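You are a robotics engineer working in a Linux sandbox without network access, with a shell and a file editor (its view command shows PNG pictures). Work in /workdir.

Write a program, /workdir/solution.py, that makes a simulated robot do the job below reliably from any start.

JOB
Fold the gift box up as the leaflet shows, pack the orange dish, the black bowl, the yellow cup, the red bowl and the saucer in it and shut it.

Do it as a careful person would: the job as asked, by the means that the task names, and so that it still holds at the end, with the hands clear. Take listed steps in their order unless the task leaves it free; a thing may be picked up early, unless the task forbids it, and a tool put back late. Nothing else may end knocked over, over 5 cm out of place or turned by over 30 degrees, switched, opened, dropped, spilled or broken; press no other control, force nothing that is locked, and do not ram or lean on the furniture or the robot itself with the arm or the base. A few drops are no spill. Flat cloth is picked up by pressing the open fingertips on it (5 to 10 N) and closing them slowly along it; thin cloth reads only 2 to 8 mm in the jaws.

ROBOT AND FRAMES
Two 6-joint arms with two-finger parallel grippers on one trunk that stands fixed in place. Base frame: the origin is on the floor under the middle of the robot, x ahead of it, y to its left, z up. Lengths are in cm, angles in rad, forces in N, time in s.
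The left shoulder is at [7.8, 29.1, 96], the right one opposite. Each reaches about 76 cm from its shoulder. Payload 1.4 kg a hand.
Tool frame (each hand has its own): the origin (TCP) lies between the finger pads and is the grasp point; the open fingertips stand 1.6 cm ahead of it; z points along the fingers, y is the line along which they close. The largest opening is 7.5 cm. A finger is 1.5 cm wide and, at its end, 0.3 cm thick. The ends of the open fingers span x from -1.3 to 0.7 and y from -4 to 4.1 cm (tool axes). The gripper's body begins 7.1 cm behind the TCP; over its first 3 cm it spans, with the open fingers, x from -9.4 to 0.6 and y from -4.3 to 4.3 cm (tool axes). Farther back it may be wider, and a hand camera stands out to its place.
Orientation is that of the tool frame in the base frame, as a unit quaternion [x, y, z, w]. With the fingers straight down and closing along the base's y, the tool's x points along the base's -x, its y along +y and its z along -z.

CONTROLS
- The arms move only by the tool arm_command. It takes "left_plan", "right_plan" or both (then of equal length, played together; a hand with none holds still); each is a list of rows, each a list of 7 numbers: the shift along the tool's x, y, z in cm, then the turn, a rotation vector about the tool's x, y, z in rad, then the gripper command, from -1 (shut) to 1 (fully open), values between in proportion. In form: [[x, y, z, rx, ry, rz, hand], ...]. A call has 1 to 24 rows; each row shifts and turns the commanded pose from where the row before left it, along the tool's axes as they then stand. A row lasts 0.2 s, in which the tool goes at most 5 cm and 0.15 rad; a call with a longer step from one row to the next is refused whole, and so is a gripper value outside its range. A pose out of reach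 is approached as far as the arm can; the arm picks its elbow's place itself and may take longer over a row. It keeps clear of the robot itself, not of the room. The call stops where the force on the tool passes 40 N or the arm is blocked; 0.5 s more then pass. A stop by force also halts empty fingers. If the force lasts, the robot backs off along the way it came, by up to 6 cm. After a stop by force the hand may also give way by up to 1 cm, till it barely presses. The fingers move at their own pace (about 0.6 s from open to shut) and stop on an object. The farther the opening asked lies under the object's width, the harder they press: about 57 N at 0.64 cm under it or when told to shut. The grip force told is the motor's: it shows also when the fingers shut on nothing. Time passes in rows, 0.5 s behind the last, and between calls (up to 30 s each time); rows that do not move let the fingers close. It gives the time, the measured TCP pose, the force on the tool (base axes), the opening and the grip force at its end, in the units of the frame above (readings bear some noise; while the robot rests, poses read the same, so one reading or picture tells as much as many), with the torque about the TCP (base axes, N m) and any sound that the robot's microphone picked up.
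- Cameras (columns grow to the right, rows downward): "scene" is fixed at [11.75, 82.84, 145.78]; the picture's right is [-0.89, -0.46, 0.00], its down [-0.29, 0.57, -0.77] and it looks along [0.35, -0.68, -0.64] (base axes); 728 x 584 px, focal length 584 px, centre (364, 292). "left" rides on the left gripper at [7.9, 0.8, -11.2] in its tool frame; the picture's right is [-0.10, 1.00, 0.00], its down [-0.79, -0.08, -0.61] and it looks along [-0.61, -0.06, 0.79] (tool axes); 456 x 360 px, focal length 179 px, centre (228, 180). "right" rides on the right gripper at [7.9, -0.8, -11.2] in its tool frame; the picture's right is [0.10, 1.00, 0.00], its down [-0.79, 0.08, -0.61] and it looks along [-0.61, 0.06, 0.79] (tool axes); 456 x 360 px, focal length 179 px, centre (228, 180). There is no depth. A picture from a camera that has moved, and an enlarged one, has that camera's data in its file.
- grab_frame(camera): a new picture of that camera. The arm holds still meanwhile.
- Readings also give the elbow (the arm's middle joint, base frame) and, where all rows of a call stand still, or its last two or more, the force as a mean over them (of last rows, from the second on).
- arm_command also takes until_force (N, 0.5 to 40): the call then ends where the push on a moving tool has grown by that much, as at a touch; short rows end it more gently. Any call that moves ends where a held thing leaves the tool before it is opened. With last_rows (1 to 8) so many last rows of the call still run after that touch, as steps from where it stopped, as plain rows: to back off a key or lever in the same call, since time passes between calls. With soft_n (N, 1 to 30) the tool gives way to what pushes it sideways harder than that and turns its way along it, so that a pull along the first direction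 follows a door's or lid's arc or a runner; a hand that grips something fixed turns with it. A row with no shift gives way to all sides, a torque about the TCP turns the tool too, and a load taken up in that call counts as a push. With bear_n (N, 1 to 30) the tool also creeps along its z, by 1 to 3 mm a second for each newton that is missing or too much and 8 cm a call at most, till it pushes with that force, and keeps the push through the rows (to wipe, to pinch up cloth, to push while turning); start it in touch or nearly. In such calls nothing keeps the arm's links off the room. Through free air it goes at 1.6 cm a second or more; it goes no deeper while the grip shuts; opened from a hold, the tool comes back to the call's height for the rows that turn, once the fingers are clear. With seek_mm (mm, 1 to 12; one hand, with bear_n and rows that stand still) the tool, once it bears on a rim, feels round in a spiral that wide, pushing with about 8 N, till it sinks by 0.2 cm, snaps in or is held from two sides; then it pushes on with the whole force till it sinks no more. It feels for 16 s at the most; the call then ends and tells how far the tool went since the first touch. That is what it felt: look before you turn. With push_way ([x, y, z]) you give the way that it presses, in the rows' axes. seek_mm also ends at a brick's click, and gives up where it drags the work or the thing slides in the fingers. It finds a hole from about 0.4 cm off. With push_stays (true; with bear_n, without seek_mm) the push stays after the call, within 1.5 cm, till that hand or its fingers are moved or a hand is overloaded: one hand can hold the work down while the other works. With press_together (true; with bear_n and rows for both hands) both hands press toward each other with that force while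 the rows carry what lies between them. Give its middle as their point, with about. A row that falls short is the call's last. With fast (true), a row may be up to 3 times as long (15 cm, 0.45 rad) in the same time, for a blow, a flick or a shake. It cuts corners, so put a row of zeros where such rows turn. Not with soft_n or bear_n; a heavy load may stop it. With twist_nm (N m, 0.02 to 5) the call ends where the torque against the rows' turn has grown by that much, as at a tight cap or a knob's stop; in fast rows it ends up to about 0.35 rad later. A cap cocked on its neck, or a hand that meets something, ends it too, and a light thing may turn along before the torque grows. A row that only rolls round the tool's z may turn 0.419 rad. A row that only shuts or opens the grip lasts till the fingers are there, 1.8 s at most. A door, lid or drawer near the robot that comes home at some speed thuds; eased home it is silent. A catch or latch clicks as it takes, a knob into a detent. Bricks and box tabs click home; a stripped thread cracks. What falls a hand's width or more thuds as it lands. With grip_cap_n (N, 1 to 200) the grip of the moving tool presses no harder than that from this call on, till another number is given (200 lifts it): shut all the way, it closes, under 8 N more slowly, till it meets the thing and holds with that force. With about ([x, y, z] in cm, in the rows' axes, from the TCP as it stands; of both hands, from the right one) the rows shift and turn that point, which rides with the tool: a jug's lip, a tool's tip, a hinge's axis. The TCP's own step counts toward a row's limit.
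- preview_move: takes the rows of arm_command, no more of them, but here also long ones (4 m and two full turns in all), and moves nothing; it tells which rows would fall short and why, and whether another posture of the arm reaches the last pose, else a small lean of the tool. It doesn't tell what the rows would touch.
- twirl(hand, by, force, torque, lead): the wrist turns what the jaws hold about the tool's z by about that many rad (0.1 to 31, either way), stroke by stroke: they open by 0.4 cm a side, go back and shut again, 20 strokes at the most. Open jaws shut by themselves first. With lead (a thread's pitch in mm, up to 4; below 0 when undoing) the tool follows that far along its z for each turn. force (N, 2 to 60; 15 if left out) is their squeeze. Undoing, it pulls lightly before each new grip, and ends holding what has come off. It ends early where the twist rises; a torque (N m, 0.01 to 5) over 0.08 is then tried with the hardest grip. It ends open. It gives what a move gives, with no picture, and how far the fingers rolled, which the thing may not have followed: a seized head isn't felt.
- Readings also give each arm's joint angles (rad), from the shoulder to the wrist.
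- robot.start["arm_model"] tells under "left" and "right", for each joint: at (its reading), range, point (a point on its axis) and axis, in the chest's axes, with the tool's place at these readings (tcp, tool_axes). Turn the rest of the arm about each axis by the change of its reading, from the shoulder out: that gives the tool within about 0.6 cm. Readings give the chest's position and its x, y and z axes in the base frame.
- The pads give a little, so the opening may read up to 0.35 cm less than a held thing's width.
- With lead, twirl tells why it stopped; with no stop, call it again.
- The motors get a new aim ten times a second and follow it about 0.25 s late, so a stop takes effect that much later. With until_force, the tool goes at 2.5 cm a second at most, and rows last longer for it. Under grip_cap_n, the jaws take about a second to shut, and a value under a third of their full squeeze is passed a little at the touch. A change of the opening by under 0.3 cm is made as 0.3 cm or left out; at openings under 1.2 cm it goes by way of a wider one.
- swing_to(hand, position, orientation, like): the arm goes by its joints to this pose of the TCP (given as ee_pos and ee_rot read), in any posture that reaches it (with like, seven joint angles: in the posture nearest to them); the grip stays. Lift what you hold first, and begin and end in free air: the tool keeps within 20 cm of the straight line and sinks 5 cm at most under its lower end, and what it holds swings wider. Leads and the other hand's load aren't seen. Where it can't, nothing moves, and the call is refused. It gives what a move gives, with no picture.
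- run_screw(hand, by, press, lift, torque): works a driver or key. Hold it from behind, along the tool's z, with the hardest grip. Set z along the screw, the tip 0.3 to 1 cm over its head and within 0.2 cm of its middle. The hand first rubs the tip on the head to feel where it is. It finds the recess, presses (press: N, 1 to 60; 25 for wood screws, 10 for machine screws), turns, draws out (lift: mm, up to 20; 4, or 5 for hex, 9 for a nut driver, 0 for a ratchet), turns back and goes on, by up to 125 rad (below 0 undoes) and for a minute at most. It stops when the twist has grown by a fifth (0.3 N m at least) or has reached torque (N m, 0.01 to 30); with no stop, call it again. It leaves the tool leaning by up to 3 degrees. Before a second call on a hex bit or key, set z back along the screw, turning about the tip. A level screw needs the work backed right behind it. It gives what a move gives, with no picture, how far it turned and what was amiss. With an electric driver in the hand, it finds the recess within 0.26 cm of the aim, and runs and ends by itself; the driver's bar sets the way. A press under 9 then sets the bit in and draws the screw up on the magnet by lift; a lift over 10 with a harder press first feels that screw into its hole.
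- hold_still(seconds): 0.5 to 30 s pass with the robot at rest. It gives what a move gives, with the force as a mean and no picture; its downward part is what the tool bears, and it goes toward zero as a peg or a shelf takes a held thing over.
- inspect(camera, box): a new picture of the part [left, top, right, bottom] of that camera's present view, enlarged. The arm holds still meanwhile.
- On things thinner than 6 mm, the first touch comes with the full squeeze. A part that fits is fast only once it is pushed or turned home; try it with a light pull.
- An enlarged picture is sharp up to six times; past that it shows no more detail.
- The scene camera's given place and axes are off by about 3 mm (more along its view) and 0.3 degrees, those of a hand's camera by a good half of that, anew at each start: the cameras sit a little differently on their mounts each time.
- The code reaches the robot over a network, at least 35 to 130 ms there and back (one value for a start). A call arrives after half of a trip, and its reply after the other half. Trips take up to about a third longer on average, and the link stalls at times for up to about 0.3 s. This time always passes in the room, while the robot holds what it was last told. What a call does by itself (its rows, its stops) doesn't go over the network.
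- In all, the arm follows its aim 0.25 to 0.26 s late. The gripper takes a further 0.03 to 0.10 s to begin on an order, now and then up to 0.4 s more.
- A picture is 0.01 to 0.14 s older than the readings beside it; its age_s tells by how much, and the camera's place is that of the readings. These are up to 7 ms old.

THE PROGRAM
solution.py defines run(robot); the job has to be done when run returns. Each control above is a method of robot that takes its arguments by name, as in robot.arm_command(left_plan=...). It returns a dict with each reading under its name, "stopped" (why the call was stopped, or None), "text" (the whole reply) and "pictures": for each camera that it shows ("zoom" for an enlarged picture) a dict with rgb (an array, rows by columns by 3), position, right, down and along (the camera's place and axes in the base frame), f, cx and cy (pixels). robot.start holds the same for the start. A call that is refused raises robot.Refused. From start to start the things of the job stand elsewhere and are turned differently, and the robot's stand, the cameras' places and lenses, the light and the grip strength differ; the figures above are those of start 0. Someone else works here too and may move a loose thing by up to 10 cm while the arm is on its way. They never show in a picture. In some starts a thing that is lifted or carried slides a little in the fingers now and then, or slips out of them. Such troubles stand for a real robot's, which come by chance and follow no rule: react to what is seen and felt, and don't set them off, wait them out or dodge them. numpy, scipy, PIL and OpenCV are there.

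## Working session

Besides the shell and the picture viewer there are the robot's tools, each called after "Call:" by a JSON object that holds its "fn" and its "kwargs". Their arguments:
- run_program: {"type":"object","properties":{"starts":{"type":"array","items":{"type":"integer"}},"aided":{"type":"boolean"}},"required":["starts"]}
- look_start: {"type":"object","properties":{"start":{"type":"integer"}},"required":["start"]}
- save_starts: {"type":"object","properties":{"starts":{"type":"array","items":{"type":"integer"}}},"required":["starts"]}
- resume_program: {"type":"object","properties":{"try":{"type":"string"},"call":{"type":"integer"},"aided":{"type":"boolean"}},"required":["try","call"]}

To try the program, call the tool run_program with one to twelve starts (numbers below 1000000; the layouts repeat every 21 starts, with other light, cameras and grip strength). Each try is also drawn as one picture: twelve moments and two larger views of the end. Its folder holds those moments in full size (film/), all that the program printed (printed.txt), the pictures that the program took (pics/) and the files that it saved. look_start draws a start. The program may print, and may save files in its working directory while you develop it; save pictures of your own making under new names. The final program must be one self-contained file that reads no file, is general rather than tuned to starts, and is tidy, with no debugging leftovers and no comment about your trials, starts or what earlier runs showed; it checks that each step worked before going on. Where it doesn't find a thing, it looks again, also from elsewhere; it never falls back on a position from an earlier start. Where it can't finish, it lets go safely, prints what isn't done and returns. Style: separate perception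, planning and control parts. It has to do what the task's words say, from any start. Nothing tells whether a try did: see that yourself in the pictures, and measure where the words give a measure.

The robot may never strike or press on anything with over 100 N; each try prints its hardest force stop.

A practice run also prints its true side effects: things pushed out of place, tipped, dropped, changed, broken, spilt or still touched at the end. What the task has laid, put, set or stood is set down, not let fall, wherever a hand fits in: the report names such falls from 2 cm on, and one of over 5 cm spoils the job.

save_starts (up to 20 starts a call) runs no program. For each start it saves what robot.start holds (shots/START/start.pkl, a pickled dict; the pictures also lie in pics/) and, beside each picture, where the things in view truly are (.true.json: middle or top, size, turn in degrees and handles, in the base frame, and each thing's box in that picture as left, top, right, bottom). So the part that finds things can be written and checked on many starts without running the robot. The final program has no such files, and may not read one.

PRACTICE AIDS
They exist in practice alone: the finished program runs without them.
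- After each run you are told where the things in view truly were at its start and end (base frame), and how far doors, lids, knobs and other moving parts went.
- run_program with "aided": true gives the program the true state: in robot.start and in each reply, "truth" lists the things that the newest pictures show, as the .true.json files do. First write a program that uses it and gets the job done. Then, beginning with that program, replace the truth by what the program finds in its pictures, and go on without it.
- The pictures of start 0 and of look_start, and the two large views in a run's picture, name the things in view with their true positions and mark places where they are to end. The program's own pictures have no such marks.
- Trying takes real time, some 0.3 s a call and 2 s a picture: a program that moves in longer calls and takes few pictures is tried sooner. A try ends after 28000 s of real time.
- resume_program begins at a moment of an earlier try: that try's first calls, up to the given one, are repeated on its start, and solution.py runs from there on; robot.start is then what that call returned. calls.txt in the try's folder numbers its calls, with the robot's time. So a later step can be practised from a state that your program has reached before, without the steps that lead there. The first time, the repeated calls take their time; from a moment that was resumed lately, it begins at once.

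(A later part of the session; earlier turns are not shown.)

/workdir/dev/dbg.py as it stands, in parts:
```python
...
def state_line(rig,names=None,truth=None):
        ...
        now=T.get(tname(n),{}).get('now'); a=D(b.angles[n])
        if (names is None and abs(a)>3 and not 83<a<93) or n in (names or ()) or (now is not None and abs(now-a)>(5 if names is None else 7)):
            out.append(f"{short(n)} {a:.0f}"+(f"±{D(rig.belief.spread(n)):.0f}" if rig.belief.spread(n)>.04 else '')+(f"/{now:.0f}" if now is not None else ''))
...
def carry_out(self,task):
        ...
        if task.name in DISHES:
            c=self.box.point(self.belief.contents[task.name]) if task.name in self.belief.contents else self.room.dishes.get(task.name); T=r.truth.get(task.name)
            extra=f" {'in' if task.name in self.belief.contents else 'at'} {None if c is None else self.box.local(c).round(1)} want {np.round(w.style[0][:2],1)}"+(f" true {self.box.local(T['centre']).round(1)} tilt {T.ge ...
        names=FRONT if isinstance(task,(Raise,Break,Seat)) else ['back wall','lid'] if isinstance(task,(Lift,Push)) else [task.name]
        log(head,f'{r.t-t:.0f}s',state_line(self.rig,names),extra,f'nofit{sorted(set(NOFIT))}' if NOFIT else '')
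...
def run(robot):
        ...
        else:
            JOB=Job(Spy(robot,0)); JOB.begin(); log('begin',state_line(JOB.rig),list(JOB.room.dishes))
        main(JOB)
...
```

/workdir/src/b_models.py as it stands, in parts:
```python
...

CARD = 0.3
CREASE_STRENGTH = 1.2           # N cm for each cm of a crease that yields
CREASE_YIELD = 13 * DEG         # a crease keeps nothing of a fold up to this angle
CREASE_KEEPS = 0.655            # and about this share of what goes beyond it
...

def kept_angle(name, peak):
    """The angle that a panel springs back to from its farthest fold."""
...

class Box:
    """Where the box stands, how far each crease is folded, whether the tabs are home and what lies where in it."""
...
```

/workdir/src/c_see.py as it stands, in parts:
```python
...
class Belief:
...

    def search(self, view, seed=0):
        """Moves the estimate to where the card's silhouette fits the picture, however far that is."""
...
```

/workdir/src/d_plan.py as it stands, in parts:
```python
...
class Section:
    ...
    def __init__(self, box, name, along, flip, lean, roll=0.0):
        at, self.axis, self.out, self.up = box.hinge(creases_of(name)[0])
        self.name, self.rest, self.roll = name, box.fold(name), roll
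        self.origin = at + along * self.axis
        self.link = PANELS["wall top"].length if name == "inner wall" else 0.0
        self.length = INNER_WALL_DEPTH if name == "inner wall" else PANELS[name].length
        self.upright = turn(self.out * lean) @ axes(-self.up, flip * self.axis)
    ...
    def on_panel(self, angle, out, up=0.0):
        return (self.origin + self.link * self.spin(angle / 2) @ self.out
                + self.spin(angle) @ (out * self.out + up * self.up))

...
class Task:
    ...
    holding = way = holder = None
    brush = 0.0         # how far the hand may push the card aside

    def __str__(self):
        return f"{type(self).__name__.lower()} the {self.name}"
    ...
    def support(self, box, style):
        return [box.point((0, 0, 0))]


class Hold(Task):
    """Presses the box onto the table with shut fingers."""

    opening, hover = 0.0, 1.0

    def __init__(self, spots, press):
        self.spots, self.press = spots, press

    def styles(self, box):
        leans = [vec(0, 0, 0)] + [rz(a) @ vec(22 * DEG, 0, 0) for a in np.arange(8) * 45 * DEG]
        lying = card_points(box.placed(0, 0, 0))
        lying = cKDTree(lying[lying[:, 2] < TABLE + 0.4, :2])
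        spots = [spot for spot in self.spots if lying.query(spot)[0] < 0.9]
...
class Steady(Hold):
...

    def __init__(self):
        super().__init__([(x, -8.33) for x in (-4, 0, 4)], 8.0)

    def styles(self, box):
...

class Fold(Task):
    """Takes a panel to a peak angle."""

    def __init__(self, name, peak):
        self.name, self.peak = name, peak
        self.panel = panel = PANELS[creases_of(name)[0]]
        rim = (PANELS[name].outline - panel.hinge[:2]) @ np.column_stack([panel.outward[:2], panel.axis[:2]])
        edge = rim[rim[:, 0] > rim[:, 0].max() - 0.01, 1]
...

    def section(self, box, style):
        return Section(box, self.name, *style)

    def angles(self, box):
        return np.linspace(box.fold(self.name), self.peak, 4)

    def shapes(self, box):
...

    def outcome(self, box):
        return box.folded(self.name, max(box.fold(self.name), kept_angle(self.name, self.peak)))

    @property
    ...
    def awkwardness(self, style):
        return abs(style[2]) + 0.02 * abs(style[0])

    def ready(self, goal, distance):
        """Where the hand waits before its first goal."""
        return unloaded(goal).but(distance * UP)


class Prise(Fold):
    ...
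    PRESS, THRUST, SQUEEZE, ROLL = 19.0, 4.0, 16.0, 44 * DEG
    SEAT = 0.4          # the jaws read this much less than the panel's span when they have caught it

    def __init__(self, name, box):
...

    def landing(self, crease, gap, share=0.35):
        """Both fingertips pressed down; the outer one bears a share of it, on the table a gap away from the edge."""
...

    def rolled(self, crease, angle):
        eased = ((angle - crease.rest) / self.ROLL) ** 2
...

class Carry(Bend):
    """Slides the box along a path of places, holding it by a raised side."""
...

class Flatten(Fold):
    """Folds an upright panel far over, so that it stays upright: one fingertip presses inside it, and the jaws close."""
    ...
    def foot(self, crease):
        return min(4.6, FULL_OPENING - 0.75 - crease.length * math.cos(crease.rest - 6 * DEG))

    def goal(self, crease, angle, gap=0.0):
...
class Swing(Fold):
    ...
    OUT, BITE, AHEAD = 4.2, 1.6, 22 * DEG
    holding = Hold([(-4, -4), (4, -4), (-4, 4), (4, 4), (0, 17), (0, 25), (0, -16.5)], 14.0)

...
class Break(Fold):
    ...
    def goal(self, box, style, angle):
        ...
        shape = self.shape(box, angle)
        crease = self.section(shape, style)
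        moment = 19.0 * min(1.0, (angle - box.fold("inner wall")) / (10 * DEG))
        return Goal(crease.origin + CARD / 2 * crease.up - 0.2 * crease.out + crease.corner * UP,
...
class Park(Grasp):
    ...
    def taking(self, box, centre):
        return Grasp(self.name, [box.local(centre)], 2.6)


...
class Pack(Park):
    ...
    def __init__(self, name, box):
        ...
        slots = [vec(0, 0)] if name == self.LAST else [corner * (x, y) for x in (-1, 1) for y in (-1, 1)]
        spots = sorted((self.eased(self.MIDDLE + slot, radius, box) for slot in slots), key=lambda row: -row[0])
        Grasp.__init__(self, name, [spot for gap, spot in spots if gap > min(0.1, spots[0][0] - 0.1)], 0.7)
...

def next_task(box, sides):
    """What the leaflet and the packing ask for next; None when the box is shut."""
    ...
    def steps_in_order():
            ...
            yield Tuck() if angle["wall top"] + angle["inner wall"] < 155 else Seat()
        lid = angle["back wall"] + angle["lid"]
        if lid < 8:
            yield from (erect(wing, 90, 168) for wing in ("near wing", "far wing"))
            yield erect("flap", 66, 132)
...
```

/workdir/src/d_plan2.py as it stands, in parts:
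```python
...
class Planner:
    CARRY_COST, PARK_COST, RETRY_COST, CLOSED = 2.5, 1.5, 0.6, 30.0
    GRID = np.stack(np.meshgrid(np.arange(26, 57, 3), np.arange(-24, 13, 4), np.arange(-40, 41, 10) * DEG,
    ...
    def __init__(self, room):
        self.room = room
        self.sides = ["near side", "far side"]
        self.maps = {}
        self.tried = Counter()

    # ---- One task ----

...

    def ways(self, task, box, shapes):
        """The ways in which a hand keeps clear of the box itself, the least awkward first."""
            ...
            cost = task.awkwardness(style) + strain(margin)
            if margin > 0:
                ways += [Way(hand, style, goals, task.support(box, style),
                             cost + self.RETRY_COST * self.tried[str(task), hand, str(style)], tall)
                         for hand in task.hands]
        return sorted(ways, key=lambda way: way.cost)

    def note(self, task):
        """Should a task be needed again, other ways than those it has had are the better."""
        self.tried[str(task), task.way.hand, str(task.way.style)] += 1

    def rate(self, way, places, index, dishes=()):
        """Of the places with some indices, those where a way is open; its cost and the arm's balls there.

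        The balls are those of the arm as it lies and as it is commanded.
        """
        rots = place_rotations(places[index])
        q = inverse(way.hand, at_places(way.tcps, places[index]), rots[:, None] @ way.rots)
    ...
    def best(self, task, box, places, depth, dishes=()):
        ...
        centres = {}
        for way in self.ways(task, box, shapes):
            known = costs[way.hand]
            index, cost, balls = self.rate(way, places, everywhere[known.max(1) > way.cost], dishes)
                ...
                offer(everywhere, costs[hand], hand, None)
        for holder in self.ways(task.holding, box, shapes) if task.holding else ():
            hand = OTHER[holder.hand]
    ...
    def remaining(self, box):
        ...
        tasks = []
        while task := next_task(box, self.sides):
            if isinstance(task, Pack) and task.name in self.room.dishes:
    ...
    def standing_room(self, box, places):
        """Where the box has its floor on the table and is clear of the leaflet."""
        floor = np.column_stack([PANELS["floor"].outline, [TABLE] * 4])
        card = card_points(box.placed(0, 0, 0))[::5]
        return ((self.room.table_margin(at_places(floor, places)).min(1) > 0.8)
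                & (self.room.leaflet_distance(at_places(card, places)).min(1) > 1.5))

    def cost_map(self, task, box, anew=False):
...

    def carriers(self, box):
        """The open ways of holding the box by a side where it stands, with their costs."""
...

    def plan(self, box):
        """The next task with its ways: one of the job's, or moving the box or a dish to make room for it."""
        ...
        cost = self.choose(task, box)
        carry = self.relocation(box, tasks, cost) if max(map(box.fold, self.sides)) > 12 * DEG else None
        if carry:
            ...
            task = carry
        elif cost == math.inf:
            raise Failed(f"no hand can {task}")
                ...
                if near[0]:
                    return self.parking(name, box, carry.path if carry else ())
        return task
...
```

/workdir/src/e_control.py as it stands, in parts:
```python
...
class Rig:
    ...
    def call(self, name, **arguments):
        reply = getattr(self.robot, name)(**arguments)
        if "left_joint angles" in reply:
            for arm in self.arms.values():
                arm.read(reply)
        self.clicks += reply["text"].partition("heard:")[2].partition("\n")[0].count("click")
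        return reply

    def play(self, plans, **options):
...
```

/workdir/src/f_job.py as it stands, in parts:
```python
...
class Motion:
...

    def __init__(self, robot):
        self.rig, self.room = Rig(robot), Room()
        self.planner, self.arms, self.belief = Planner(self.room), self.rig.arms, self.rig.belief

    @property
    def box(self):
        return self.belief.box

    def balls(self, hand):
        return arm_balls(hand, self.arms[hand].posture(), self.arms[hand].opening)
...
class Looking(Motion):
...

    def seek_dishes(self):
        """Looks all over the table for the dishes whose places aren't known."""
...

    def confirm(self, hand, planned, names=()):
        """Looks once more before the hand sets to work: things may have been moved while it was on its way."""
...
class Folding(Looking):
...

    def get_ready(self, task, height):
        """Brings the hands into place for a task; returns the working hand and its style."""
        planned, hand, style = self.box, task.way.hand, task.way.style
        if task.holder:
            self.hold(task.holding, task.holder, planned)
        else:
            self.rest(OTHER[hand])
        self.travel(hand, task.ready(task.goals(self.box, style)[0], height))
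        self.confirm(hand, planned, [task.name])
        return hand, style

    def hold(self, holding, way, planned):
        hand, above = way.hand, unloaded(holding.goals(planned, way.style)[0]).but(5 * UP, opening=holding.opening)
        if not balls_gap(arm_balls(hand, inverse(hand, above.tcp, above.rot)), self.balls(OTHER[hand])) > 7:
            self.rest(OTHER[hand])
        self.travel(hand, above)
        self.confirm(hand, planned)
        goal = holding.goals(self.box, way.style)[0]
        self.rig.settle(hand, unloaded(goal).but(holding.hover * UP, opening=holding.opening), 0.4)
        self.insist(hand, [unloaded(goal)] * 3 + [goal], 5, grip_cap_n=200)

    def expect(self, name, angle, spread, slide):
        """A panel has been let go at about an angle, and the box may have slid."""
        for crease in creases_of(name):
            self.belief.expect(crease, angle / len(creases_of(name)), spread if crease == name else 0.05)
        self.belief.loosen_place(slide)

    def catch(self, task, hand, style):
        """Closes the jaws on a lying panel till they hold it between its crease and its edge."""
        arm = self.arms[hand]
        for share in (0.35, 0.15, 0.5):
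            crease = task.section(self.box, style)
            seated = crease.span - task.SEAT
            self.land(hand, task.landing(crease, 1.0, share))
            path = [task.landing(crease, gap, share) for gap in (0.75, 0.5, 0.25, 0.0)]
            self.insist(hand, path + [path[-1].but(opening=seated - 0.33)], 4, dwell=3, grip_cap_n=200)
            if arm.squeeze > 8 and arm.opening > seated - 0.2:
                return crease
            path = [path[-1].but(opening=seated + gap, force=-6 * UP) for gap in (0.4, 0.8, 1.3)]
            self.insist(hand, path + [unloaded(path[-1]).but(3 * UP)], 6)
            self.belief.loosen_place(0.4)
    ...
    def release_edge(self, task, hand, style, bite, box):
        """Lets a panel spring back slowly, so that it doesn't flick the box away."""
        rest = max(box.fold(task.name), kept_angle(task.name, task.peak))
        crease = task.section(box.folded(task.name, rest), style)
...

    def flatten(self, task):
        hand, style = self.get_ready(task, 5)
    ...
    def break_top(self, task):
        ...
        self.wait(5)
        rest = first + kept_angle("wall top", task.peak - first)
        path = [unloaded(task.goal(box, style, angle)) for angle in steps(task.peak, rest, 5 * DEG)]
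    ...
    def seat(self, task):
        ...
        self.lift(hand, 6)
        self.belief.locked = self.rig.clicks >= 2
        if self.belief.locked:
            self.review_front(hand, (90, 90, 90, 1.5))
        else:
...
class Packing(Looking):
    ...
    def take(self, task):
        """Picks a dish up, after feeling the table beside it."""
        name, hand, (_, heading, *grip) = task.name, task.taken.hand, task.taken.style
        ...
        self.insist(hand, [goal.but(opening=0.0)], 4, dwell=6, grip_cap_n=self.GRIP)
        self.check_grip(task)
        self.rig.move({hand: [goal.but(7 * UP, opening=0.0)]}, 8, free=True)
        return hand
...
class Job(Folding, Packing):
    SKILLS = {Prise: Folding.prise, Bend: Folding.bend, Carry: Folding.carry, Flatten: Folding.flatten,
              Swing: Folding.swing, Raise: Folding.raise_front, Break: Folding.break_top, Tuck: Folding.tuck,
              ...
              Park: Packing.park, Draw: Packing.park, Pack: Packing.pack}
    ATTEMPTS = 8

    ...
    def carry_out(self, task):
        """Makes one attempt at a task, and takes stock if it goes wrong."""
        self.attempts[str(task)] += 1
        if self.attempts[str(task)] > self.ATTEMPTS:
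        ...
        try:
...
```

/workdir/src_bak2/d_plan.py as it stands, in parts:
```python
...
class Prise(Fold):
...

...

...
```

```bash
cd /workdir; rm -rf src_bak3; cp -r src src_bak3; cat > tmp/ed.py <<'E'
def sub(path, old, new, count=1):
    p='/workdir/src/'+path; s=open(p).read()
    assert s.count(old)>=1, ('missing', path, old[:60])
    assert count!=1 or s.count(old)==1, ('many', path, old[:60])
    open(p,'w').write(s.replace(old,new))
def between(path, first, last, new):
    """replace from the start of `first` up to (not including) `last`"""
    p='/workdir/src/'+path; s=open(p).read()
    assert s.count(first)==1, ('first', s.count(first), first[:60])
    i=s.index(first); j=s.index(last,i+len(first)) if last else len(s)
    open(p,'w').write(s[:i]+new+s[j:])
E
cat > tmp/e1.py <<'E'
exec(open('/workdir/tmp/ed.py').read())
# crease law without names
between('b_models.py','def kept_angle','class Box','''def kept_angle(peak):
    """The angle that a panel springs back to from its farthest fold."""
    return CREASE_KEEPS * max(0.0, peak - CREASE_YIELD)


def crease_moment(name, angle, rest):
    """What it takes to hold a panel at an angle, when it lay at rest at another."""
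    return PANELS[name].strength * min(1.0, (angle - rest) / (rest / CREASE_KEEPS + CREASE_YIELD - rest))


''')
sub('d_plan.py','''        at, self.axis, self.out, self.up = box.hinge(creases_of(name)[0])
        self.name, self.rest, self.roll = name, box.fold(name), roll
        self.origin = at + along * self.axis
        self.link = PANELS["wall top"].length if name == "inner wall" else 0.0
''','''        at, self.axis, self.out, self.up = box.hinge(name)
        self.name, self.rest, self.roll = name, box.angles[name], roll
        self.origin = at + along * self.axis
''')
sub('d_plan.py','''        return (self.origin + self.link * self.spin(angle / 2) @ self.out
                + self.spin(angle) @ (out * self.out + up * self.up))''','''        return self.origin + self.spin(angle) @ (out * self.out + up * self.up)''')
sub('d_plan.py','''        self.panel = panel = PANELS[creases_of(name)[0]]
        rim = (PANELS[name].outline''','''        self.panel = panel = PANELS[name]
        rim = (panel.outline''')
sub('d_plan.py','kept_angle(self.name, self.peak)','kept_angle(self.peak)')
sub('d_plan.py','''    def section(self, box, style):
        crease = super().section(box, style)
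        crease.origin, crease.link = crease.origin + crease.link * crease.out, 0.0
        return crease

''','')
sub('d_plan.py','''        crease = self.section(shape, style)
        moment = 19.0''','''        crease = Section(shape, "wall top", *style)
        moment = 19.0''')
sub('d_plan.py','''    SEAT = 0.4          # the jaws read this much less than the panel's span when they have caught it
''','')
between('d_plan.py','    def landing(self, crease, gap, share=0.35):','    def rolled','''    def landing(self, crease, gap):
        """Both fingertips pressed down; the outer one bears a third of it, on the table a gap away from the edge."""
        width = crease.span + 1.6 * gap - 0.15
        goal = crease.pinch(crease.rest, width, width - 0.1, self.PRESS, (1 - gap) * self.THRUST / 2, gap)
        return goal.but(moment=goal.moment - self.PRESS / 3 * width * crease.axis)

''')
# Task: shifts, ready
sub('d_plan.py','''    brush = 0.0         # how far the hand may push the card aside
''','''    brush = 0.0         # how far the hand may push the card aside
    shifts = ()         # other places that the box takes meanwhile, in its own frame
''')
sub('d_plan.py','''        return [box.point((0, 0, 0))]


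class Hold''','''        return [box.point((0, 0, 0))]

    def ready(self, goal, distance):
        """Where the hand waits before its first goal."""
        return unloaded(goal).but(distance * UP)


class Hold''')
sub('d_plan.py','''        return abs(style[2]) + 0.02 * abs(style[0])

    def ready(self, goal, distance):
        """Where the hand waits before its first goal."""
        return unloaded(goal).but(distance * UP)
''','''        return abs(style[2]) + 0.02 * abs(style[0])
''')
sub('d_plan.py','''        self.spots, self.press = spots, press

''','''        self.spots, self.press = spots, press

    def ready(self, goal, distance):
        return unloaded(goal).but(distance * UP, opening=self.opening)

''')
sub('d_plan.py','''    def __init__(self):
        super().__init__([(x, -8.33) for x in (-4, 0, 4)], 8.0)
''','''    def __init__(self, press=8.0):
        super().__init__([(x, -8.33) for x in (-4, 0, 4)], press)
''')
sub('d_plan.py','''class Fold(Task):
    """Takes a panel to a peak angle."""
''','''class Drag(Hold):
    """Slides and turns the blank along a path of places: one hand presses on its front part, the other on the lid."""

    holding = Hold([(0, 18), (-4, 27), (4, 27)], 9.0)
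    path = None

    def __init__(self):
        super().__init__([(0, -12), (-4, -4), (4, -4), (0, 2)], 9.0)


class Slide(Steady):
    """Does the same for the box, holding it by the finished front wall."""

    path = None

    def __init__(self):
        super().__init__(3.0)


class Fold(Task):
    """Takes a panel to a peak angle."""
''')
between('d_plan.py','class Carry(Bend):','class Flatten','')
sub('d_plan.py','''        return min(4.6, FULL_OPENING - 0.75 - crease.length * math.cos(crease.rest - 6 * DEG))
''','''        """As far in as the jaws open, and as lets the outer fingertip stay on the panel."""
        return min(FULL_OPENING - 0.75 - crease.length * math.cos(crease.rest - 6 * DEG),
                   ((crease.length - 0.6) * math.sin(self.peak - crease.roll) - 0.25) / math.sin(crease.roll))
''')
sub('d_plan.py','holding = Hold([(-4, -4), (4, -4), (-4, 4), (4, 4), (0, 17), (0, 25), (0, -16.5)], 14.0)',
 'holding = Hold([(-4, -4), (4, -4), (-4, 4), (4, 4), (0, 17), (0, 25), (-5, -12.3), (0, -12.3), (5, -12.3)], 14.0)')
between('d_plan.py','def next_task','        lid = angle["back wall"]','''def next_task(box, attempts):
    """What the leaflet and the packing ask for next; None when the box is shut."""
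    angle = {name: value / DEG for name, value in box.angles.items()}
    ears = [f"{side} {end} ear" for end in ("front", "back") for side in ("near", "far")]

    def erect(name, least, peak):
        """A panel that keeps springing back too far is folded farther each time, and less is asked of it."""
        if angle[name] < 13:
            return Prise(name, box)
        if angle[name] < 48:
            return Bend(name, 112 * DEG)
        again = min(attempts[f"flatten the {name}"], 4)
        return Flatten(name, min(peak + 3 * again, 174) * DEG) if angle[name] < least - again else None

    def steps_in_order():
        if not box.locked:
            if angle["front wall"] < 30:
                yield erect("near side", 0, 0)
                if box.fold("inner wall") < 9 * DEG:
                    yield Prise("inner wall", box)
                least = 82 if max(angle[ear] for ear in ears) < 40 else 74
                yield from (erect(side, least, 150) for side in ("far side", "near side"))
                yield from (Swing(ear, 148 * DEG) for ear in ears if angle[ear] < 72)
                yield Raise()
            if box.fold("inner wall") < 45 * DEG:
                yield Break()
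            yield Tuck() if box.fold("inner wall") < 155 * DEG else Seat()
''')
sub('d_plan.py','erect(wing, 90, 168)','erect(wing, 88, 168)')

# planner
sub('d_plan2.py','''    CARRY_COST, PARK_COST, RETRY_COST, CLOSED = 2.5, 1.5, 0.6, 30.0''','''    DRAG_COST, PARK_COST, RETRY_COST, CLOSED = 1.5, 1.5, 0.6, 30.0''')
sub('d_plan2.py','''        self.sides = ["near side", "far side"]
        self.maps = {}
        self.tried = Counter()
''','''        self.maps = {}
        self.attempts, self.tried = Counter(), Counter()    # of tasks, and of their ways
        self.here = Counter()                               # of tasks since the box was last moved
''')
sub('d_plan2.py','def ways(self, task, box, shapes):','def ways(self, task, box, shapes, shifts=()):')
sub('d_plan2.py','''            if margin > 0:
                ways += [Way(hand, style, goals, task.support(box, style),
                             cost + self.RETRY_COST * self.tried[str(task), hand, str(style)], tall)
                         for hand in task.hands]
''','''            if margin > 0:
                support = task.support(box, style)
                for shifted in (box.placed(*shift) for shift in shifts):
                    goals, support = goals + task.goals(shifted, style), support + task.support(shifted, style)
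                ways += [Way(hand, style, goals, support, cost + self.RETRY_COST * self.tried[str(task), hand, str(style)], tall)
                         for hand in task.hands]
''')
between('d_plan2.py','    def note(self, task):','    def rate','''    def note(self, task):
        """Should a task be needed again, other ways and places than those it has had are the better."""
        self.attempts[str(task)] += 1
        if isinstance(task, (Drag, Slide)):
            self.here.clear()
        else:
            self.here[str(task)] += 1
            self.tried[str(task), task.way.hand, str(task.way.style)] += 1

''')
sub('d_plan2.py','for way in self.ways(task, box, shapes):\n            known','for way in self.ways(task, box, shapes, task.shifts):\n            known')
sub('d_plan2.py','self.ways(task.holding, box, shapes) if','self.ways(task.holding, box, shapes, task.shifts) if')
sub('d_plan2.py','next_task(box, self.sides)','next_task(box, self.attempts)')
sub('d_plan2.py','''        """Where the box has its floor on the table and is clear of the leaflet."""''','''        """Where the box has its floor on the table and is clear of the leaflet and the robot."""''')
sub('d_plan2.py','''        card = card_points(box.placed(0, 0, 0))[::5]
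        return ((self.room.table_margin(at_places(floor, places)).min(1) > 0.8)
                & (self.room.leaflet_distance(at_places(card, places)).min(1) > 1.5))
''','''        card = at_places(card_points(box.placed(0, 0, 0))[::5], places)
        return ((self.room.table_margin(at_places(floor, places)).min(1) > 0.8)
                & (self.room.leaflet_distance(card).min(1) > 1.5) & (card[..., 0].min(1) > PLATFORM_FRONT + 1))
''')
between('d_plan2.py','    def carriers(self, box):','    def plan(self, box):','''    def dragging(self, box, path):
        """The cost and the task of taking the box along a path of places."""
        task = Slide() if box.locked else Drag()
        task.path = path
        task.shifts = (path[[len(path) // 2, -1]] - box.place) @ box.rot
        return self.choose(task, box), task

    def relocation(self, box, tasks, cost_here):
        """The task of moving the box, if the rest of the job is the easier for it."""
        places, later = self.GRID.reshape(-1, 3), 0.0
        for task, shape in tasks[:0:-1]:
            later = later + self.cost_map(task, shape)
            later = np.minimum(later, later.min() + self.DRAG_COST + 1)
        apart = np.linalg.norm((places - box.place) * vec(1, 1, 20), axis=1)
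        now = self.cost_map(*tasks[0], anew=cost_here > 2.5)
        failures = self.here[str(tasks[0][0])]
        best_total, best = min(cost_here + failures, self.CLOSED + 5) + (later + 0 * apart)[apart.argmin()], None
        totals = np.where((apart > 2 + failures) & (now < self.CLOSED), now + later + self.DRAG_COST + 0.04 * apart, math.inf)
        options = []
        for k in np.argsort(totals)[:120]:
            path = path_between(box.place, places[k])
            if totals[k] < best_total and self.standing_room(box, path[len(path) // 2:]).all():
                options.append((totals[k] + self.PARK_COST * len(self.swept_dishes(box, path)), path))
        for total, path in sorted(options, key=lambda row: row[0])[:20]:
            if total + 0.5 < best_total:
                cost, task = self.dragging(box, path)
                if total + cost / 2 < best_total:
                    best_total, best = total + cost / 2, task
        return best

''')
between('d_plan2.py','        carry = self.relocation(box','        elif cost == math.inf','''        drag = self.relocation(box, tasks, cost)
        if drag:
            for name in self.swept_dishes(box, drag.path):
                return self.parking(name, box, drag.path)
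            task = drag
''')
sub('d_plan2.py','carry.path if carry else ()','drag.path if drag else ()')

# skills
between('f_job.py','    def get_ready(self, task, height):','    def flatten(self, task):','''    def get_ready(self, task, height):
        """Brings the hands into place for a task; returns the working hand and its style."""
        planned, hand, style = self.box, task.way.hand, task.way.style
        if task.holder:
            holder, above = OTHER[hand], task.holding.ready(task.holding.goals(planned, task.holder.style)[0], 5)
            if not balls_gap(arm_balls(holder, inverse(holder, above.tcp, above.rot)), self.balls(hand)) > 7:
                self.rest(hand)
            self.travel(holder, above)
            self.confirm(holder, planned)
            self.hold(task.holding, task.holder)
        else:
            self.rest(OTHER[hand])
        self.travel(hand, task.ready(task.goals(self.box, style)[0], height))
        self.confirm(hand, planned, {task.name} & set(PANELS))
        return hand, style

    def hold(self, holding, way):
        goal = holding.goals(self.box, way.style)[0]
        self.rig.settle(way.hand, holding.ready(goal, holding.hover), 0.4)
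        self.insist(way.hand, [unloaded(goal)] * 3 + [goal], 5, grip_cap_n=200)

    def expect(self, name, angle, spread, slide):
        """A panel has been let go at about an angle, and the box may have slid."""
        self.belief.expect(name, angle, spread)
        self.belief.loosen_place(slide)

    def drag(self, task):
        hand, _ = self.get_ready(task, 5)
        self.hold(task, task.way)
        holds = {way.hand: (holding, way.style) for holding, way in ((task, task.way), (task.holding, task.holder)) if way}
        boxes = [self.box.placed(*place) for place in path_between(self.box.place, task.path[-1])]
        paths = {}
        for each, (holding, style) in holds.items():
            goals = [holding.goals(box, style)[0] for box in boxes]
            pull = TABLE_FRICTION * holding.press * unit((goals[-1].point - self.arms[each].point()) * vec(1, 1, 0))
            paths[each] = [goal.but(force=goal.force + pull) for goal in goals]
        try:
            self.rig.move(paths, 7, dwell=1)
            misses = {each: (path[-1].point - self.arms[each].point()) * vec(1, 1, 0) for each, path in paths.items()}
            self.rig.move({each: [paths[each][-1].but(miss)] for each, miss in misses.items()}, 7, dwell=1)
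        finally:
            self.belief.slid(min(boxes, key=lambda box: np.linalg.norm(
                task.goals(box, task.way.style)[0].point - self.arms[hand].point())).place)
        for each, (holding, _) in holds.items():
            self.lift(each, 8, holding.opening)
        self.review(hand, [])

    def prise(self, task):
        hand, style = self.get_ready(task, 4)
        arm, crease = self.arms[hand], task.section(self.box, style)
        self.land(hand, task.landing(crease, 1.0))
        path = [task.landing(crease, gap) for gap in (0.75, 0.5, 0.25, 0.0)]
        self.insist(hand, path + [path[-1].but(opening=crease.span - 0.75)], 4, dwell=3, grip_cap_n=200)
        first, angle, peak = task.rolled(crease, crease.rest), crease.rest, crease.rest + crease.roll
        error = arm.point(first.at) - first.point
        while arm.squeeze > 1.5 and angle < peak:
            angles = steps(angle, min(angle + 23 * DEG, peak), 1.5 * DEG)
            self.insist(hand, [task.rolled(crease, a).but(error) for a in angles], 4, grip_cap_n=task.SQUEEZE)
            angle = angles[-1]
        if arm.squeeze > 1.5:
            self.wait(4)
        rest = max(crease.rest, kept_angle(angle))
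        path = [task.rolled(crease, a).but(error, force=-10 * UP) for a in steps(angle + DEG, rest + 5 * DEG, 4 * DEG)]
        path += [path[-1].but(opening=crease.span + gap, force=-6 * UP) for gap in (-0.2, 0.2, 0.6, 1.2)]
        self.insist(hand, path + [unloaded(path[-1]).but(4 * UP)], 6)
        self.expect(task.name, 0.8 * rest, 10 * DEG, 0.4)
        self.review(hand, [task.name])

    def bend(self, task):
        hand, style = self.get_ready(task, 4.5)
        crease = task.section(self.box, style)
        bite = task.bite(crease)
        self.rig.settle(hand, crease.fork(crease.rest, bite, 0, 0.7, 0.7), speed=8)
        self.insist(hand, [crease.fork(crease.rest, bite, task.PRESS)], 4, dwell=2, grip_cap_n=200)
        self.insist(hand, [crease.fork(angle, bite, task.PRESS) for angle in steps(crease.rest, task.peak, 5 * DEG)], 5)
        self.wait(5)
        crease.rest = rest = max(crease.rest, kept_angle(task.peak))
        path = [crease.fork(angle, bite, 4) for angle in steps(task.peak, rest, 6 * DEG)]
        path += [crease.fork(rest, bite, 0, gap / 2, gap) for gap in steps(0, 1.6, 0.25)]
        self.insist(hand, path + [path[-1].but((bite + 3) * UP)], 7)
        self.expect(task.name, rest, 10 * DEG, 1.0)
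        self.review(hand, [task.name])

''')
sub('f_job.py','kept_angle(task.name, task.peak)','kept_angle(task.peak)',0)
sub('f_job.py','kept_angle("wall top", task.peak - first)','kept_angle(task.peak - first)')
sub('b_models.py','CARD = 0.3\n','CARD = 0.3\nTABLE_FRICTION = 0.4\n')
sub('c_see.py','''    def search(self, view, seed=0):''','''    def slid(self, place):
        """The box has been taken to about a place."""
        for name, value, spread in zip(("x", "y", "yaw"), place, (1.0, 1.0, 0.08)):
            self.expect(name, value, spread)

    def lock(self):
        """The tabs have clicked home, which squares the sides and the front ears."""
        self.locked = True
        for side, part in itertools.product(("near", "far"), ("side", "front ear")):
            self.expect(f"{side} {part}", 89 * DEG, 1.5 * DEG)

    def search(self, view, seed=0):''')
sub('f_job.py','''        self.belief.locked = self.rig.clicks >= 2
        if self.belief.locked:
''','''        if self.rig.clicks >= 2:
            self.belief.lock()
''')
sub('f_job.py','Carry: Folding.carry,','Drag: Folding.drag, Slide: Folding.drag,')
sub('f_job.py','''    def __init__(self, robot):
        super().__init__(robot)
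        self.attempts = Counter()

    def begin(self):
        self.survey()
        self.planner.pick_first_side(self.box)

''','')
sub('f_job.py','''        self.attempts[str(task)] += 1
        if self.attempts[str(task)] > self.ATTEMPTS:
''','''        if self.planner.attempts[str(task)] >= self.ATTEMPTS:
''')
sub('f_job.py','ATTEMPTS = 8','ATTEMPTS = 14')
E
python3 tmp/e1.py; sed -i 's/JOB.begin()/JOB.survey()/' dev/dbg.py
sed -i 's/ pl.pick_first_side(box);//; s/if isinstance(task,Carry): box=task.outcome(box).placed/pl.note(task)\n        if isinstance(task,(Drag,Slide)): box=box.placed/' tmp/p1.py; cat dev/off.py; (OMP_NUM_THREADS=1 python3 tmp/p1.py q 1 8 11 &  OMP_NUM_THREADS=1 python3 tmp/p1.py q 5 12 20; wait)
```

```text
exec(open('/workdir/dev/lib.py').read())
RAD=math.radians
def st(b,**k):
    for n,v in k.items():
        for name in NAMES:
            if (''.join(w[0] for w in name.split()) if ' ' in name else name)==n: b=b.folded(name,RAD(v))
    return b
def sty(w): return w and (w.hand,[x if isinstance(x,str) else round(float(x),2) for x in w.style if np.ndim(x)==0],w.holder and (np.round(w.holder.style[0],1),np.degrees(w.holder.style[1]).round(),round(D(w.holder.style[2]))))
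def fmap(pl,op,b,places):
    best={h:np.full(len(places.rows),-9.) for h in HANDS}
    for w in pl.ways(op,b):
        m=pl.way_margin(w,places); ok=np.flatnonzero(m>np.maximum(0,best[w.hand]))
        if len(ok):
            sub=Places(places.rows[ok])
            for g in w.goals:
                for q in sub.postures(w.hand,g): m[ok]=np.minimum(m[ok],platform_margin(arm_balls(w.hand,q,g.opening)))
        best[w.hand]=np.maximum(best[w.hand],m)
    return best
XS=np.arange(32,55,3); YS=np.arange(12,-25,-4); YAWS=(-30,-15,0,15,30)
def showmaps(pl,ops):
    places=Places([(x,y,RAD(a)) for x in XS for a in YAWS for y in YS])
    maps=[]
    for op,b in ops:
        m=fmap(pl,op,b,places); maps.append((f'{type(op).__name__} {op.name} {D(op.peak):.0f}',m))
    return maps
def pr(tag,l,r=None):
    print(tag)
    ch=np.where(l>.3,np.where(r>.3,'B','L'),np.where(r>.3,'R',np.where(np.maximum(l,r)>0,'+','.'))) if r is not None else l
    for x,row in zip(XS,ch.reshape(len(XS),len(YAWS),-1)): print(x,' '.join(''.join(c) for c in row))
import types,zlib
_m=sys.modules.setdefault('sol',types.ModuleType('sol'))
for _k,_v in list(globals().items()):
    if isinstance(_v,type): setattr(_m,_k,_v)
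def state(run,n): return pickle.loads(zlib.decompress(open(glob.glob(f'/workdir/runs/{run:03d}_*/s{n}.pkl')[0],'rb').read()))[2]
DN=['orange dish','black bowl','yellow cup','red bowl','saucer']
def firsts():
    out=pickle.load(open('/workdir/tmp/first.pkl','rb'))
    for views,b,oks in out.values():
        for v in views: v.log=np.log(cv2.GaussianBlur(v.rgb.astype(np.float32), (0, 0), 0.7) + 6)
    return out
5 [29. -4.] Park red[53. 56.] Park sau[63. 56.] [35,12,-20] Pr0.4 Be0.0 Pr0.0 Pr0.0 Be0.0 Fl0.6 Fl0.7 [35,8,0] Sw0.5 Sw0.9 Sw0.3 Sw0.9 Ra0.0 Br0.3 Tu0.0 Se0.0 Pr1.8 Be0.0 Fl2.2 Pr0.0 Be0.0 Fl1.4 Pr1.4 Be0.1 Fl1.0 Li0.2 Pu0.0 o0.3 b0.3 y0.7 r1.4 s2.1 Sh0.0 46s
1 [47.  8.] Pr1.7 Be0.2 [38,0,-10] Pr1.2 Pr0.1 Be0.1 Fl0.5 Fl0.8 Sw0.4 Sw0.9 Sw0.3 Sw0.8 [41,0,0] Ra0.2 Br0.4 Tu0.0 Se0.0 Pr0.1 Be0.0 Fl2.0 Pr0.0 Be0.0 Fl1.4 Pr0.9 Be0.1 Fl0.7 Li0.4 Pu0.0 o0.3 b0.3 y0.3 r0.3 s0.5 Sh0.0 51s
12 [29. -5.] [38,-8,10] Pr0.3 Be0.0 Pr0.0 Pr0.4 Be0.0 Fl0.6 Fl0.9 Sw0.3 Sw0.8 Sw0.6 Sw1.4 Ra0.0 Br0.3 Tu0.0 Se0.0 Pr1.4 Be0.0 Fl1.2 Pr0.0 Be0.0 Fl0.7 Park sau[39. 56.] [38,4,0] Pr0.9 Be0.1 Fl0.7 Li0.2 Pu0.0 o0.3 b0.3 y0.2 r0.3 s0.5 Sh0.0 44s
8 [48.  4.] Pr0.6 Be0.1 Pr1.0 Pr0.6 Be0.3 Fl0.6 Fl0.8 Sw0.6 Park sau[41. 54.] [44,0,10] Sw1.0 Sw0.4 Sw0.9 Ra0.0 Br0.3 Tu0.0 Se0.0 [56,-4,40] Pr0.0 Be0.0 Fl0.8 Pr0.0 Be0.0 Fl0.6 [44,0,0] Pr0.9 Be0.1 Fl0.7 Li0.4 Pu0.0 o2.1 b0.1 y0.1 r0.3 s0.5 Sh0.0 53s
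20 [ 47. -17.] Pr1.3 Be0.0 Pr0.0 Park bla[ 39. -56.] [44,-12,-10] Pr0.6 Be0.1 Fl0.6 Fl1.1 Sw0.3 Sw0.8 Sw0.6 Park red[51. 46.] Park sau[61. 46.] [44,0,0] Sw0.8 Ra0.2 Br0.4 Tu0.0 Se0.0 Pr0.7 Be0.0 Fl2.0 Pr0.0 Be0.0 Fl1.5 Pr0.9 Be0.1 Fl0.7 Li0.4 Pu0.0 Draw ora[ 47. -38.] o0.3 b0.3 y0.2 r0.3 s1.3 Sh0.0 61s
11 [52. -9.] Pr2.6 Be0.7 Pr0.6 [44,-8,0] Pr0.2 Be0.3 Fl0.7 Fl1.2 Sw0.3 Sw0.8 Sw0.3 [47,0,20] Sw0.9 Ra0.4 Br0.3 Tu0.2 Se0.0 [56,-8,30] Pr0.5 Be0.0 Fl0.9 Pr0.2 Be0.1 Fl0.7 Pr1.2 Be0.1 [47,0,10] Fl0.8 Park red[43. 50.] Li0.6 Pu0.0 o0.7 Draw bla[ 47. -38.] b0.4 y0.7 r0.3 Draw sau[47. 40.] s0.5 Sh0.1 51s
```

```bash
cd /workdir; cat > tmp/e2.py <<'E'
exec(open('/workdir/tmp/ed.py').read())
between('f_job.py','    def seek_dishes(self):','    def confirm','''    def lost_dishes(self):
        return [name for name in DISHES if name not in self.room.dishes and name not in self.belief.contents]

    def seek_dishes(self):
        """Looks in the box and all over the table for the dishes whose places aren't known."""
        sights = [self.box.place[:2]] * self.belief.locked + self.SIGHTS
        for bearing, (x, y) in itertools.product((0, 45 * DEG, -45 * DEG), sights):
            hand = "left" if y > 0 else "right"
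            if self.lost_dishes() and self.go_to_see(hand, vec(x, y, TABLE), bearing):
                views = [self.rig.view(hand), self.rig.view("scene")]
                self.belief.update(views[0])
                self.room.find_dishes(views, self.lost_dishes())
        for name in self.lost_dishes():
            raise Failed(f"the {name} isn't to be seen")

''')
between('f_job.py','        self.check_grip(task)\n        self.rig.move({hand: [goal.but(7 * UP, opening=0.0)]}',None,'''        return goal

    def holds(self, task):
        return task.width - 0.9 < self.arms[task.way.hand].opening < task.width + 0.5

    def set_down(self, hand, goal):
        """Lowers a held dish till it bears on what is under it, and opens the jaws slowly."""
        arm, holding = self.arms[hand], goal.but(opening=None)
        self.rig.settle(hand, holding.but(3 * UP), 0.2, 8)
        self.insist(hand, [holding.but(UP), holding, holding.but(force=-3.5 * UP)], 3, dwell=1)
        down = holding.but(point=arm.point(goal.at), force=-UP)
        path = [down.but(opening=opening) for opening in steps(arm.opening, goal.opening, 0.4) for _ in range(2)]
        self.insist(hand, path, 4, dwell=2)
        self.insist(hand, [unloaded(path[-1]).but(height * UP) for height in (0, 2.5, 7)], 5, free=True)

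    def bring(self, task, taken):
        """Takes a dish from the goal at which it was gripped to the task's spot."""
        hand, name, style = task.way.hand, task.name, task.way.style
        arm = self.arms[hand]

        def check_grip():
            if not self.holds(task):
                raise Setback(f"the {name} isn't in the hand")

        check_grip()
        self.rig.move({hand: [taken.but(7 * UP, opening=None)]}, 8, free=True)
        check_grip()
        self.travel(hand, task.goals(self.box, style)[1], name)
        check_grip()
        if isinstance(task, Pack):
            view = self.rig.view(hand)
            view.hide(arm.point(TIP - UP) + (DISHES[name].points - UP) * 1.3, 0.3)
            if not (self.belief.update(view) or self.belief.update(self.picture("scene"))):
                raise Setback("the box isn't as expected")
        self.set_down(hand, task.goals(self.box, style)[0])

    def transfer(self, task):
        """Moves a dish, or puts it back if it can't be brought to its spot; then looks where it stands."""
        hand, name, taken = task.way.hand, task.name, self.take(task)
        try:
            self.bring(task, taken)
        except Setback:
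            if self.holds(task) and self.arms[hand].squeeze > 3:
                self.rig.move({hand: [unloaded(self.arms[hand].goal).but(5 * UP, opening=None)]}, 8, free=True)
                self.travel(hand, taken.but(7 * UP), name)
                self.set_down(hand, taken)
            raise
        finally:
            del self.room.dishes[name]
        centre = self.spot_dish(hand, name, self.box.point(task.way.style[0]), 3)
        if centre is not None:
            self.room.dishes[name] = centre

    def count_packed(self):
        """A dish that lies in the box is packed, unless it would hinder the lid and can be taken again."""
        for name, centre in list(self.room.dishes.items()):
            spot, task = self.box.local(centre), Pack(name, self.box)
            if self.belief.locked and np.abs(spot[:2]).max() < 7.5 and (
                    task.gaps(spot[None], self.box)[0] > -0.8 or self.planner.attempts[str(task)] > 3
                    or self.planner.choose_transfer(task, self.box) == math.inf):
                self.belief.contents[name] = vec(*spot[:2], CARD)
                del self.room.dishes[name]


# ======================================================================================
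# The job
# ======================================================================================

class Job(Folding, Packing):
    SKILLS = {Drag: Folding.drag, Slide: Folding.drag, Prise: Folding.prise, Bend: Folding.bend,
              Flatten: Folding.flatten, Swing: Folding.swing, Raise: Folding.raise_front, Break: Folding.break_top,
              Tuck: Folding.tuck, Seat: Folding.seat, Lift: Folding.lift_lid, Push: Folding.push_lid,
              Shut: Folding.shut, Park: Packing.transfer, Draw: Packing.transfer, Pack: Packing.transfer}
    ATTEMPTS, SETBACKS = 14, 6

    def __init__(self, robot):
        super().__init__(robot)
        self.doubts = None      # after a setback, the creases that may have changed

    def carry_out(self, task):
        """Makes one attempt at a task."""
        if self.planner.attempts[str(task)] >= self.ATTEMPTS:
            raise Failed(f"no attempt to {task} has worked")
        try:
            self.SKILLS[type(task)](self, task)
        except Changed as change:
            print(f"{task}: {change}")
            self.let_go_of_all()
        except Setback as setback:
            print(f"{task}: {setback}")
            self.doubts = [name for name in task.touched if not (self.belief.locked and name in FRONT)]
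        finally:
            self.planner.note(task)

    def take_stock(self):
        self.let_go_of_all()
        self.belief.loosen_place(1.5)
        for name in self.doubts:
            self.belief.loosen(name, 15 * DEG)
        self.review(min(HANDS, key=lambda hand: np.linalg.norm(self.arms[hand].point() - self.box.point(UP))), self.doubts)
        self.doubts = None

    def step(self):
        """Does the next task; returns whether there was one."""
        if self.doubts is not None:
            self.take_stock()
        self.seek_dishes()
        self.count_packed()
        task = self.planner.plan(self.box)
        if task:
            self.carry_out(task)
        else:
            for hand in HANDS:
                self.rest(hand)
        return task is not None

    def work(self):
        setbacks = 0
        while setbacks < self.SETBACKS:
            try:
                if not self.step():
                    return
                setbacks = 0
            except Setback as setback:
                print(setback)
                setbacks += 1
                self.doubts = list(self.doubts or []) if setbacks < 3 else [
                    name for name in NAMES[1:] if not (self.belief.locked and name in FRONT)]
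        raise Failed("things aren't as expected")

    def give_up(self, reason):
        self.let_go_of_all()
        left = dict.fromkeys(str(task) for task, _ in self.planner.remaining(self.box))
        print(f"Stopped, as {reason}. Not done: {', '.join(left) or 'clear the hands'}.")


def run(robot):
    job = Job(robot)
    try:
        job.survey()
        job.work()
        print("The box is folded, packed and shut.")
    except (Failed, Setback) as reason:
        job.give_up(reason)
''')
sub('f_job.py','''        """Picks a dish up, after feeling the table beside it."""''','''        """Grips a dish, after feeling the table beside it; returns the goal at which it does."""''')
sub('d_plan.py','''        return Grasp(self.name, [box.local(centre)], 2.6)
''','''        spot = box.local(centre)
        return Grasp(self.name, [spot], 1.2 if box.locked and np.abs(spot[:2]).max() < 8 else 2.6)
''')
between('d_plan.py','        spots = sorted((self.eased(','    def outcome(self, box):\n        box = box.copy()\n        box.contents','''        self.dish = DISHES[name]
        spots = sorted((self.eased(self.MIDDLE + slot, box) for slot in slots), key=lambda row: -row[0])
        Grasp.__init__(self, name, [spot for gap, spot in spots if gap > min(0.1, spots[0][0] - 0.1)], 0.7)

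    def gaps(self, spots, box):
        """How clear of the other dishes and of the floor's rim the dish is at some spots."""
        gaps = np.minimum((self.HALF + 0.6 - np.abs(spots[:, :2] - self.MIDDLE)).min(1) - self.dish.radius, 0.6)
        for name, centre in box.contents.items():
            gaps = np.minimum(gaps, np.linalg.norm(spots - centre, axis=1) - self.dish.radius - DISHES[name].radius)
        return gaps

    def eased(self, slot, box):
        """The best gap and its spot, at or near a slot."""
        spots = level_grid(vec(*slot, CARD), (1.6, 1.61), 0.2).reshape(-1, 3)
        gaps = self.gaps(spots, box)
        best = np.argmax(gaps - 0.2 * np.linalg.norm(spots[:, :2] - slot, axis=1))
        return gaps[best], spots[best]

''')
sub('e_control.py','''        reply = getattr(self.robot, name)(**arguments)
''','''        try:
            reply = getattr(self.robot, name)(**arguments)
        except self.robot.Refused as refusal:
            for arm in self.arms.values():
                arm.infer_command()
            raise Setback(f"a call was refused: {refusal}") from refusal
''')
E
python3 tmp/e2.py
python3 - <<'E'
p='/workdir/dev/dbg.py'; s=open(p).read()
s=s.replace("c=self.box.point(self.belief.contents[task.name]) if task.name in self.belief.contents else self.room.dishes.get(task.name)","c=self.room.dishes.get(task.name)").replace("{'in' if task.name in self.belief.contents else 'at'}","at")
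s=s.replace("""        names=FRONT if""","""        if isinstance(task,(Drag,Slide)): extra=f"want {(task.path[-1]*vec(1,1,57.3)).round()} yaw/{r.fresh.get('gift box',{}).get('yaw')}"
        names=FRONT if""")
s=s.replace("or (now is not None and abs(now-a)>(5 if names is None else 7))","or (now is not None and abs(now-a)>(5 if names is None else 7) and n not in('wall top','inner wall'))")
open(p,'w').write(s)
E
dev/mk.sh tmp/empty.py; python3 -m pyflakes solution.py 2>/dev/null | head
```

```text
(no output)
```

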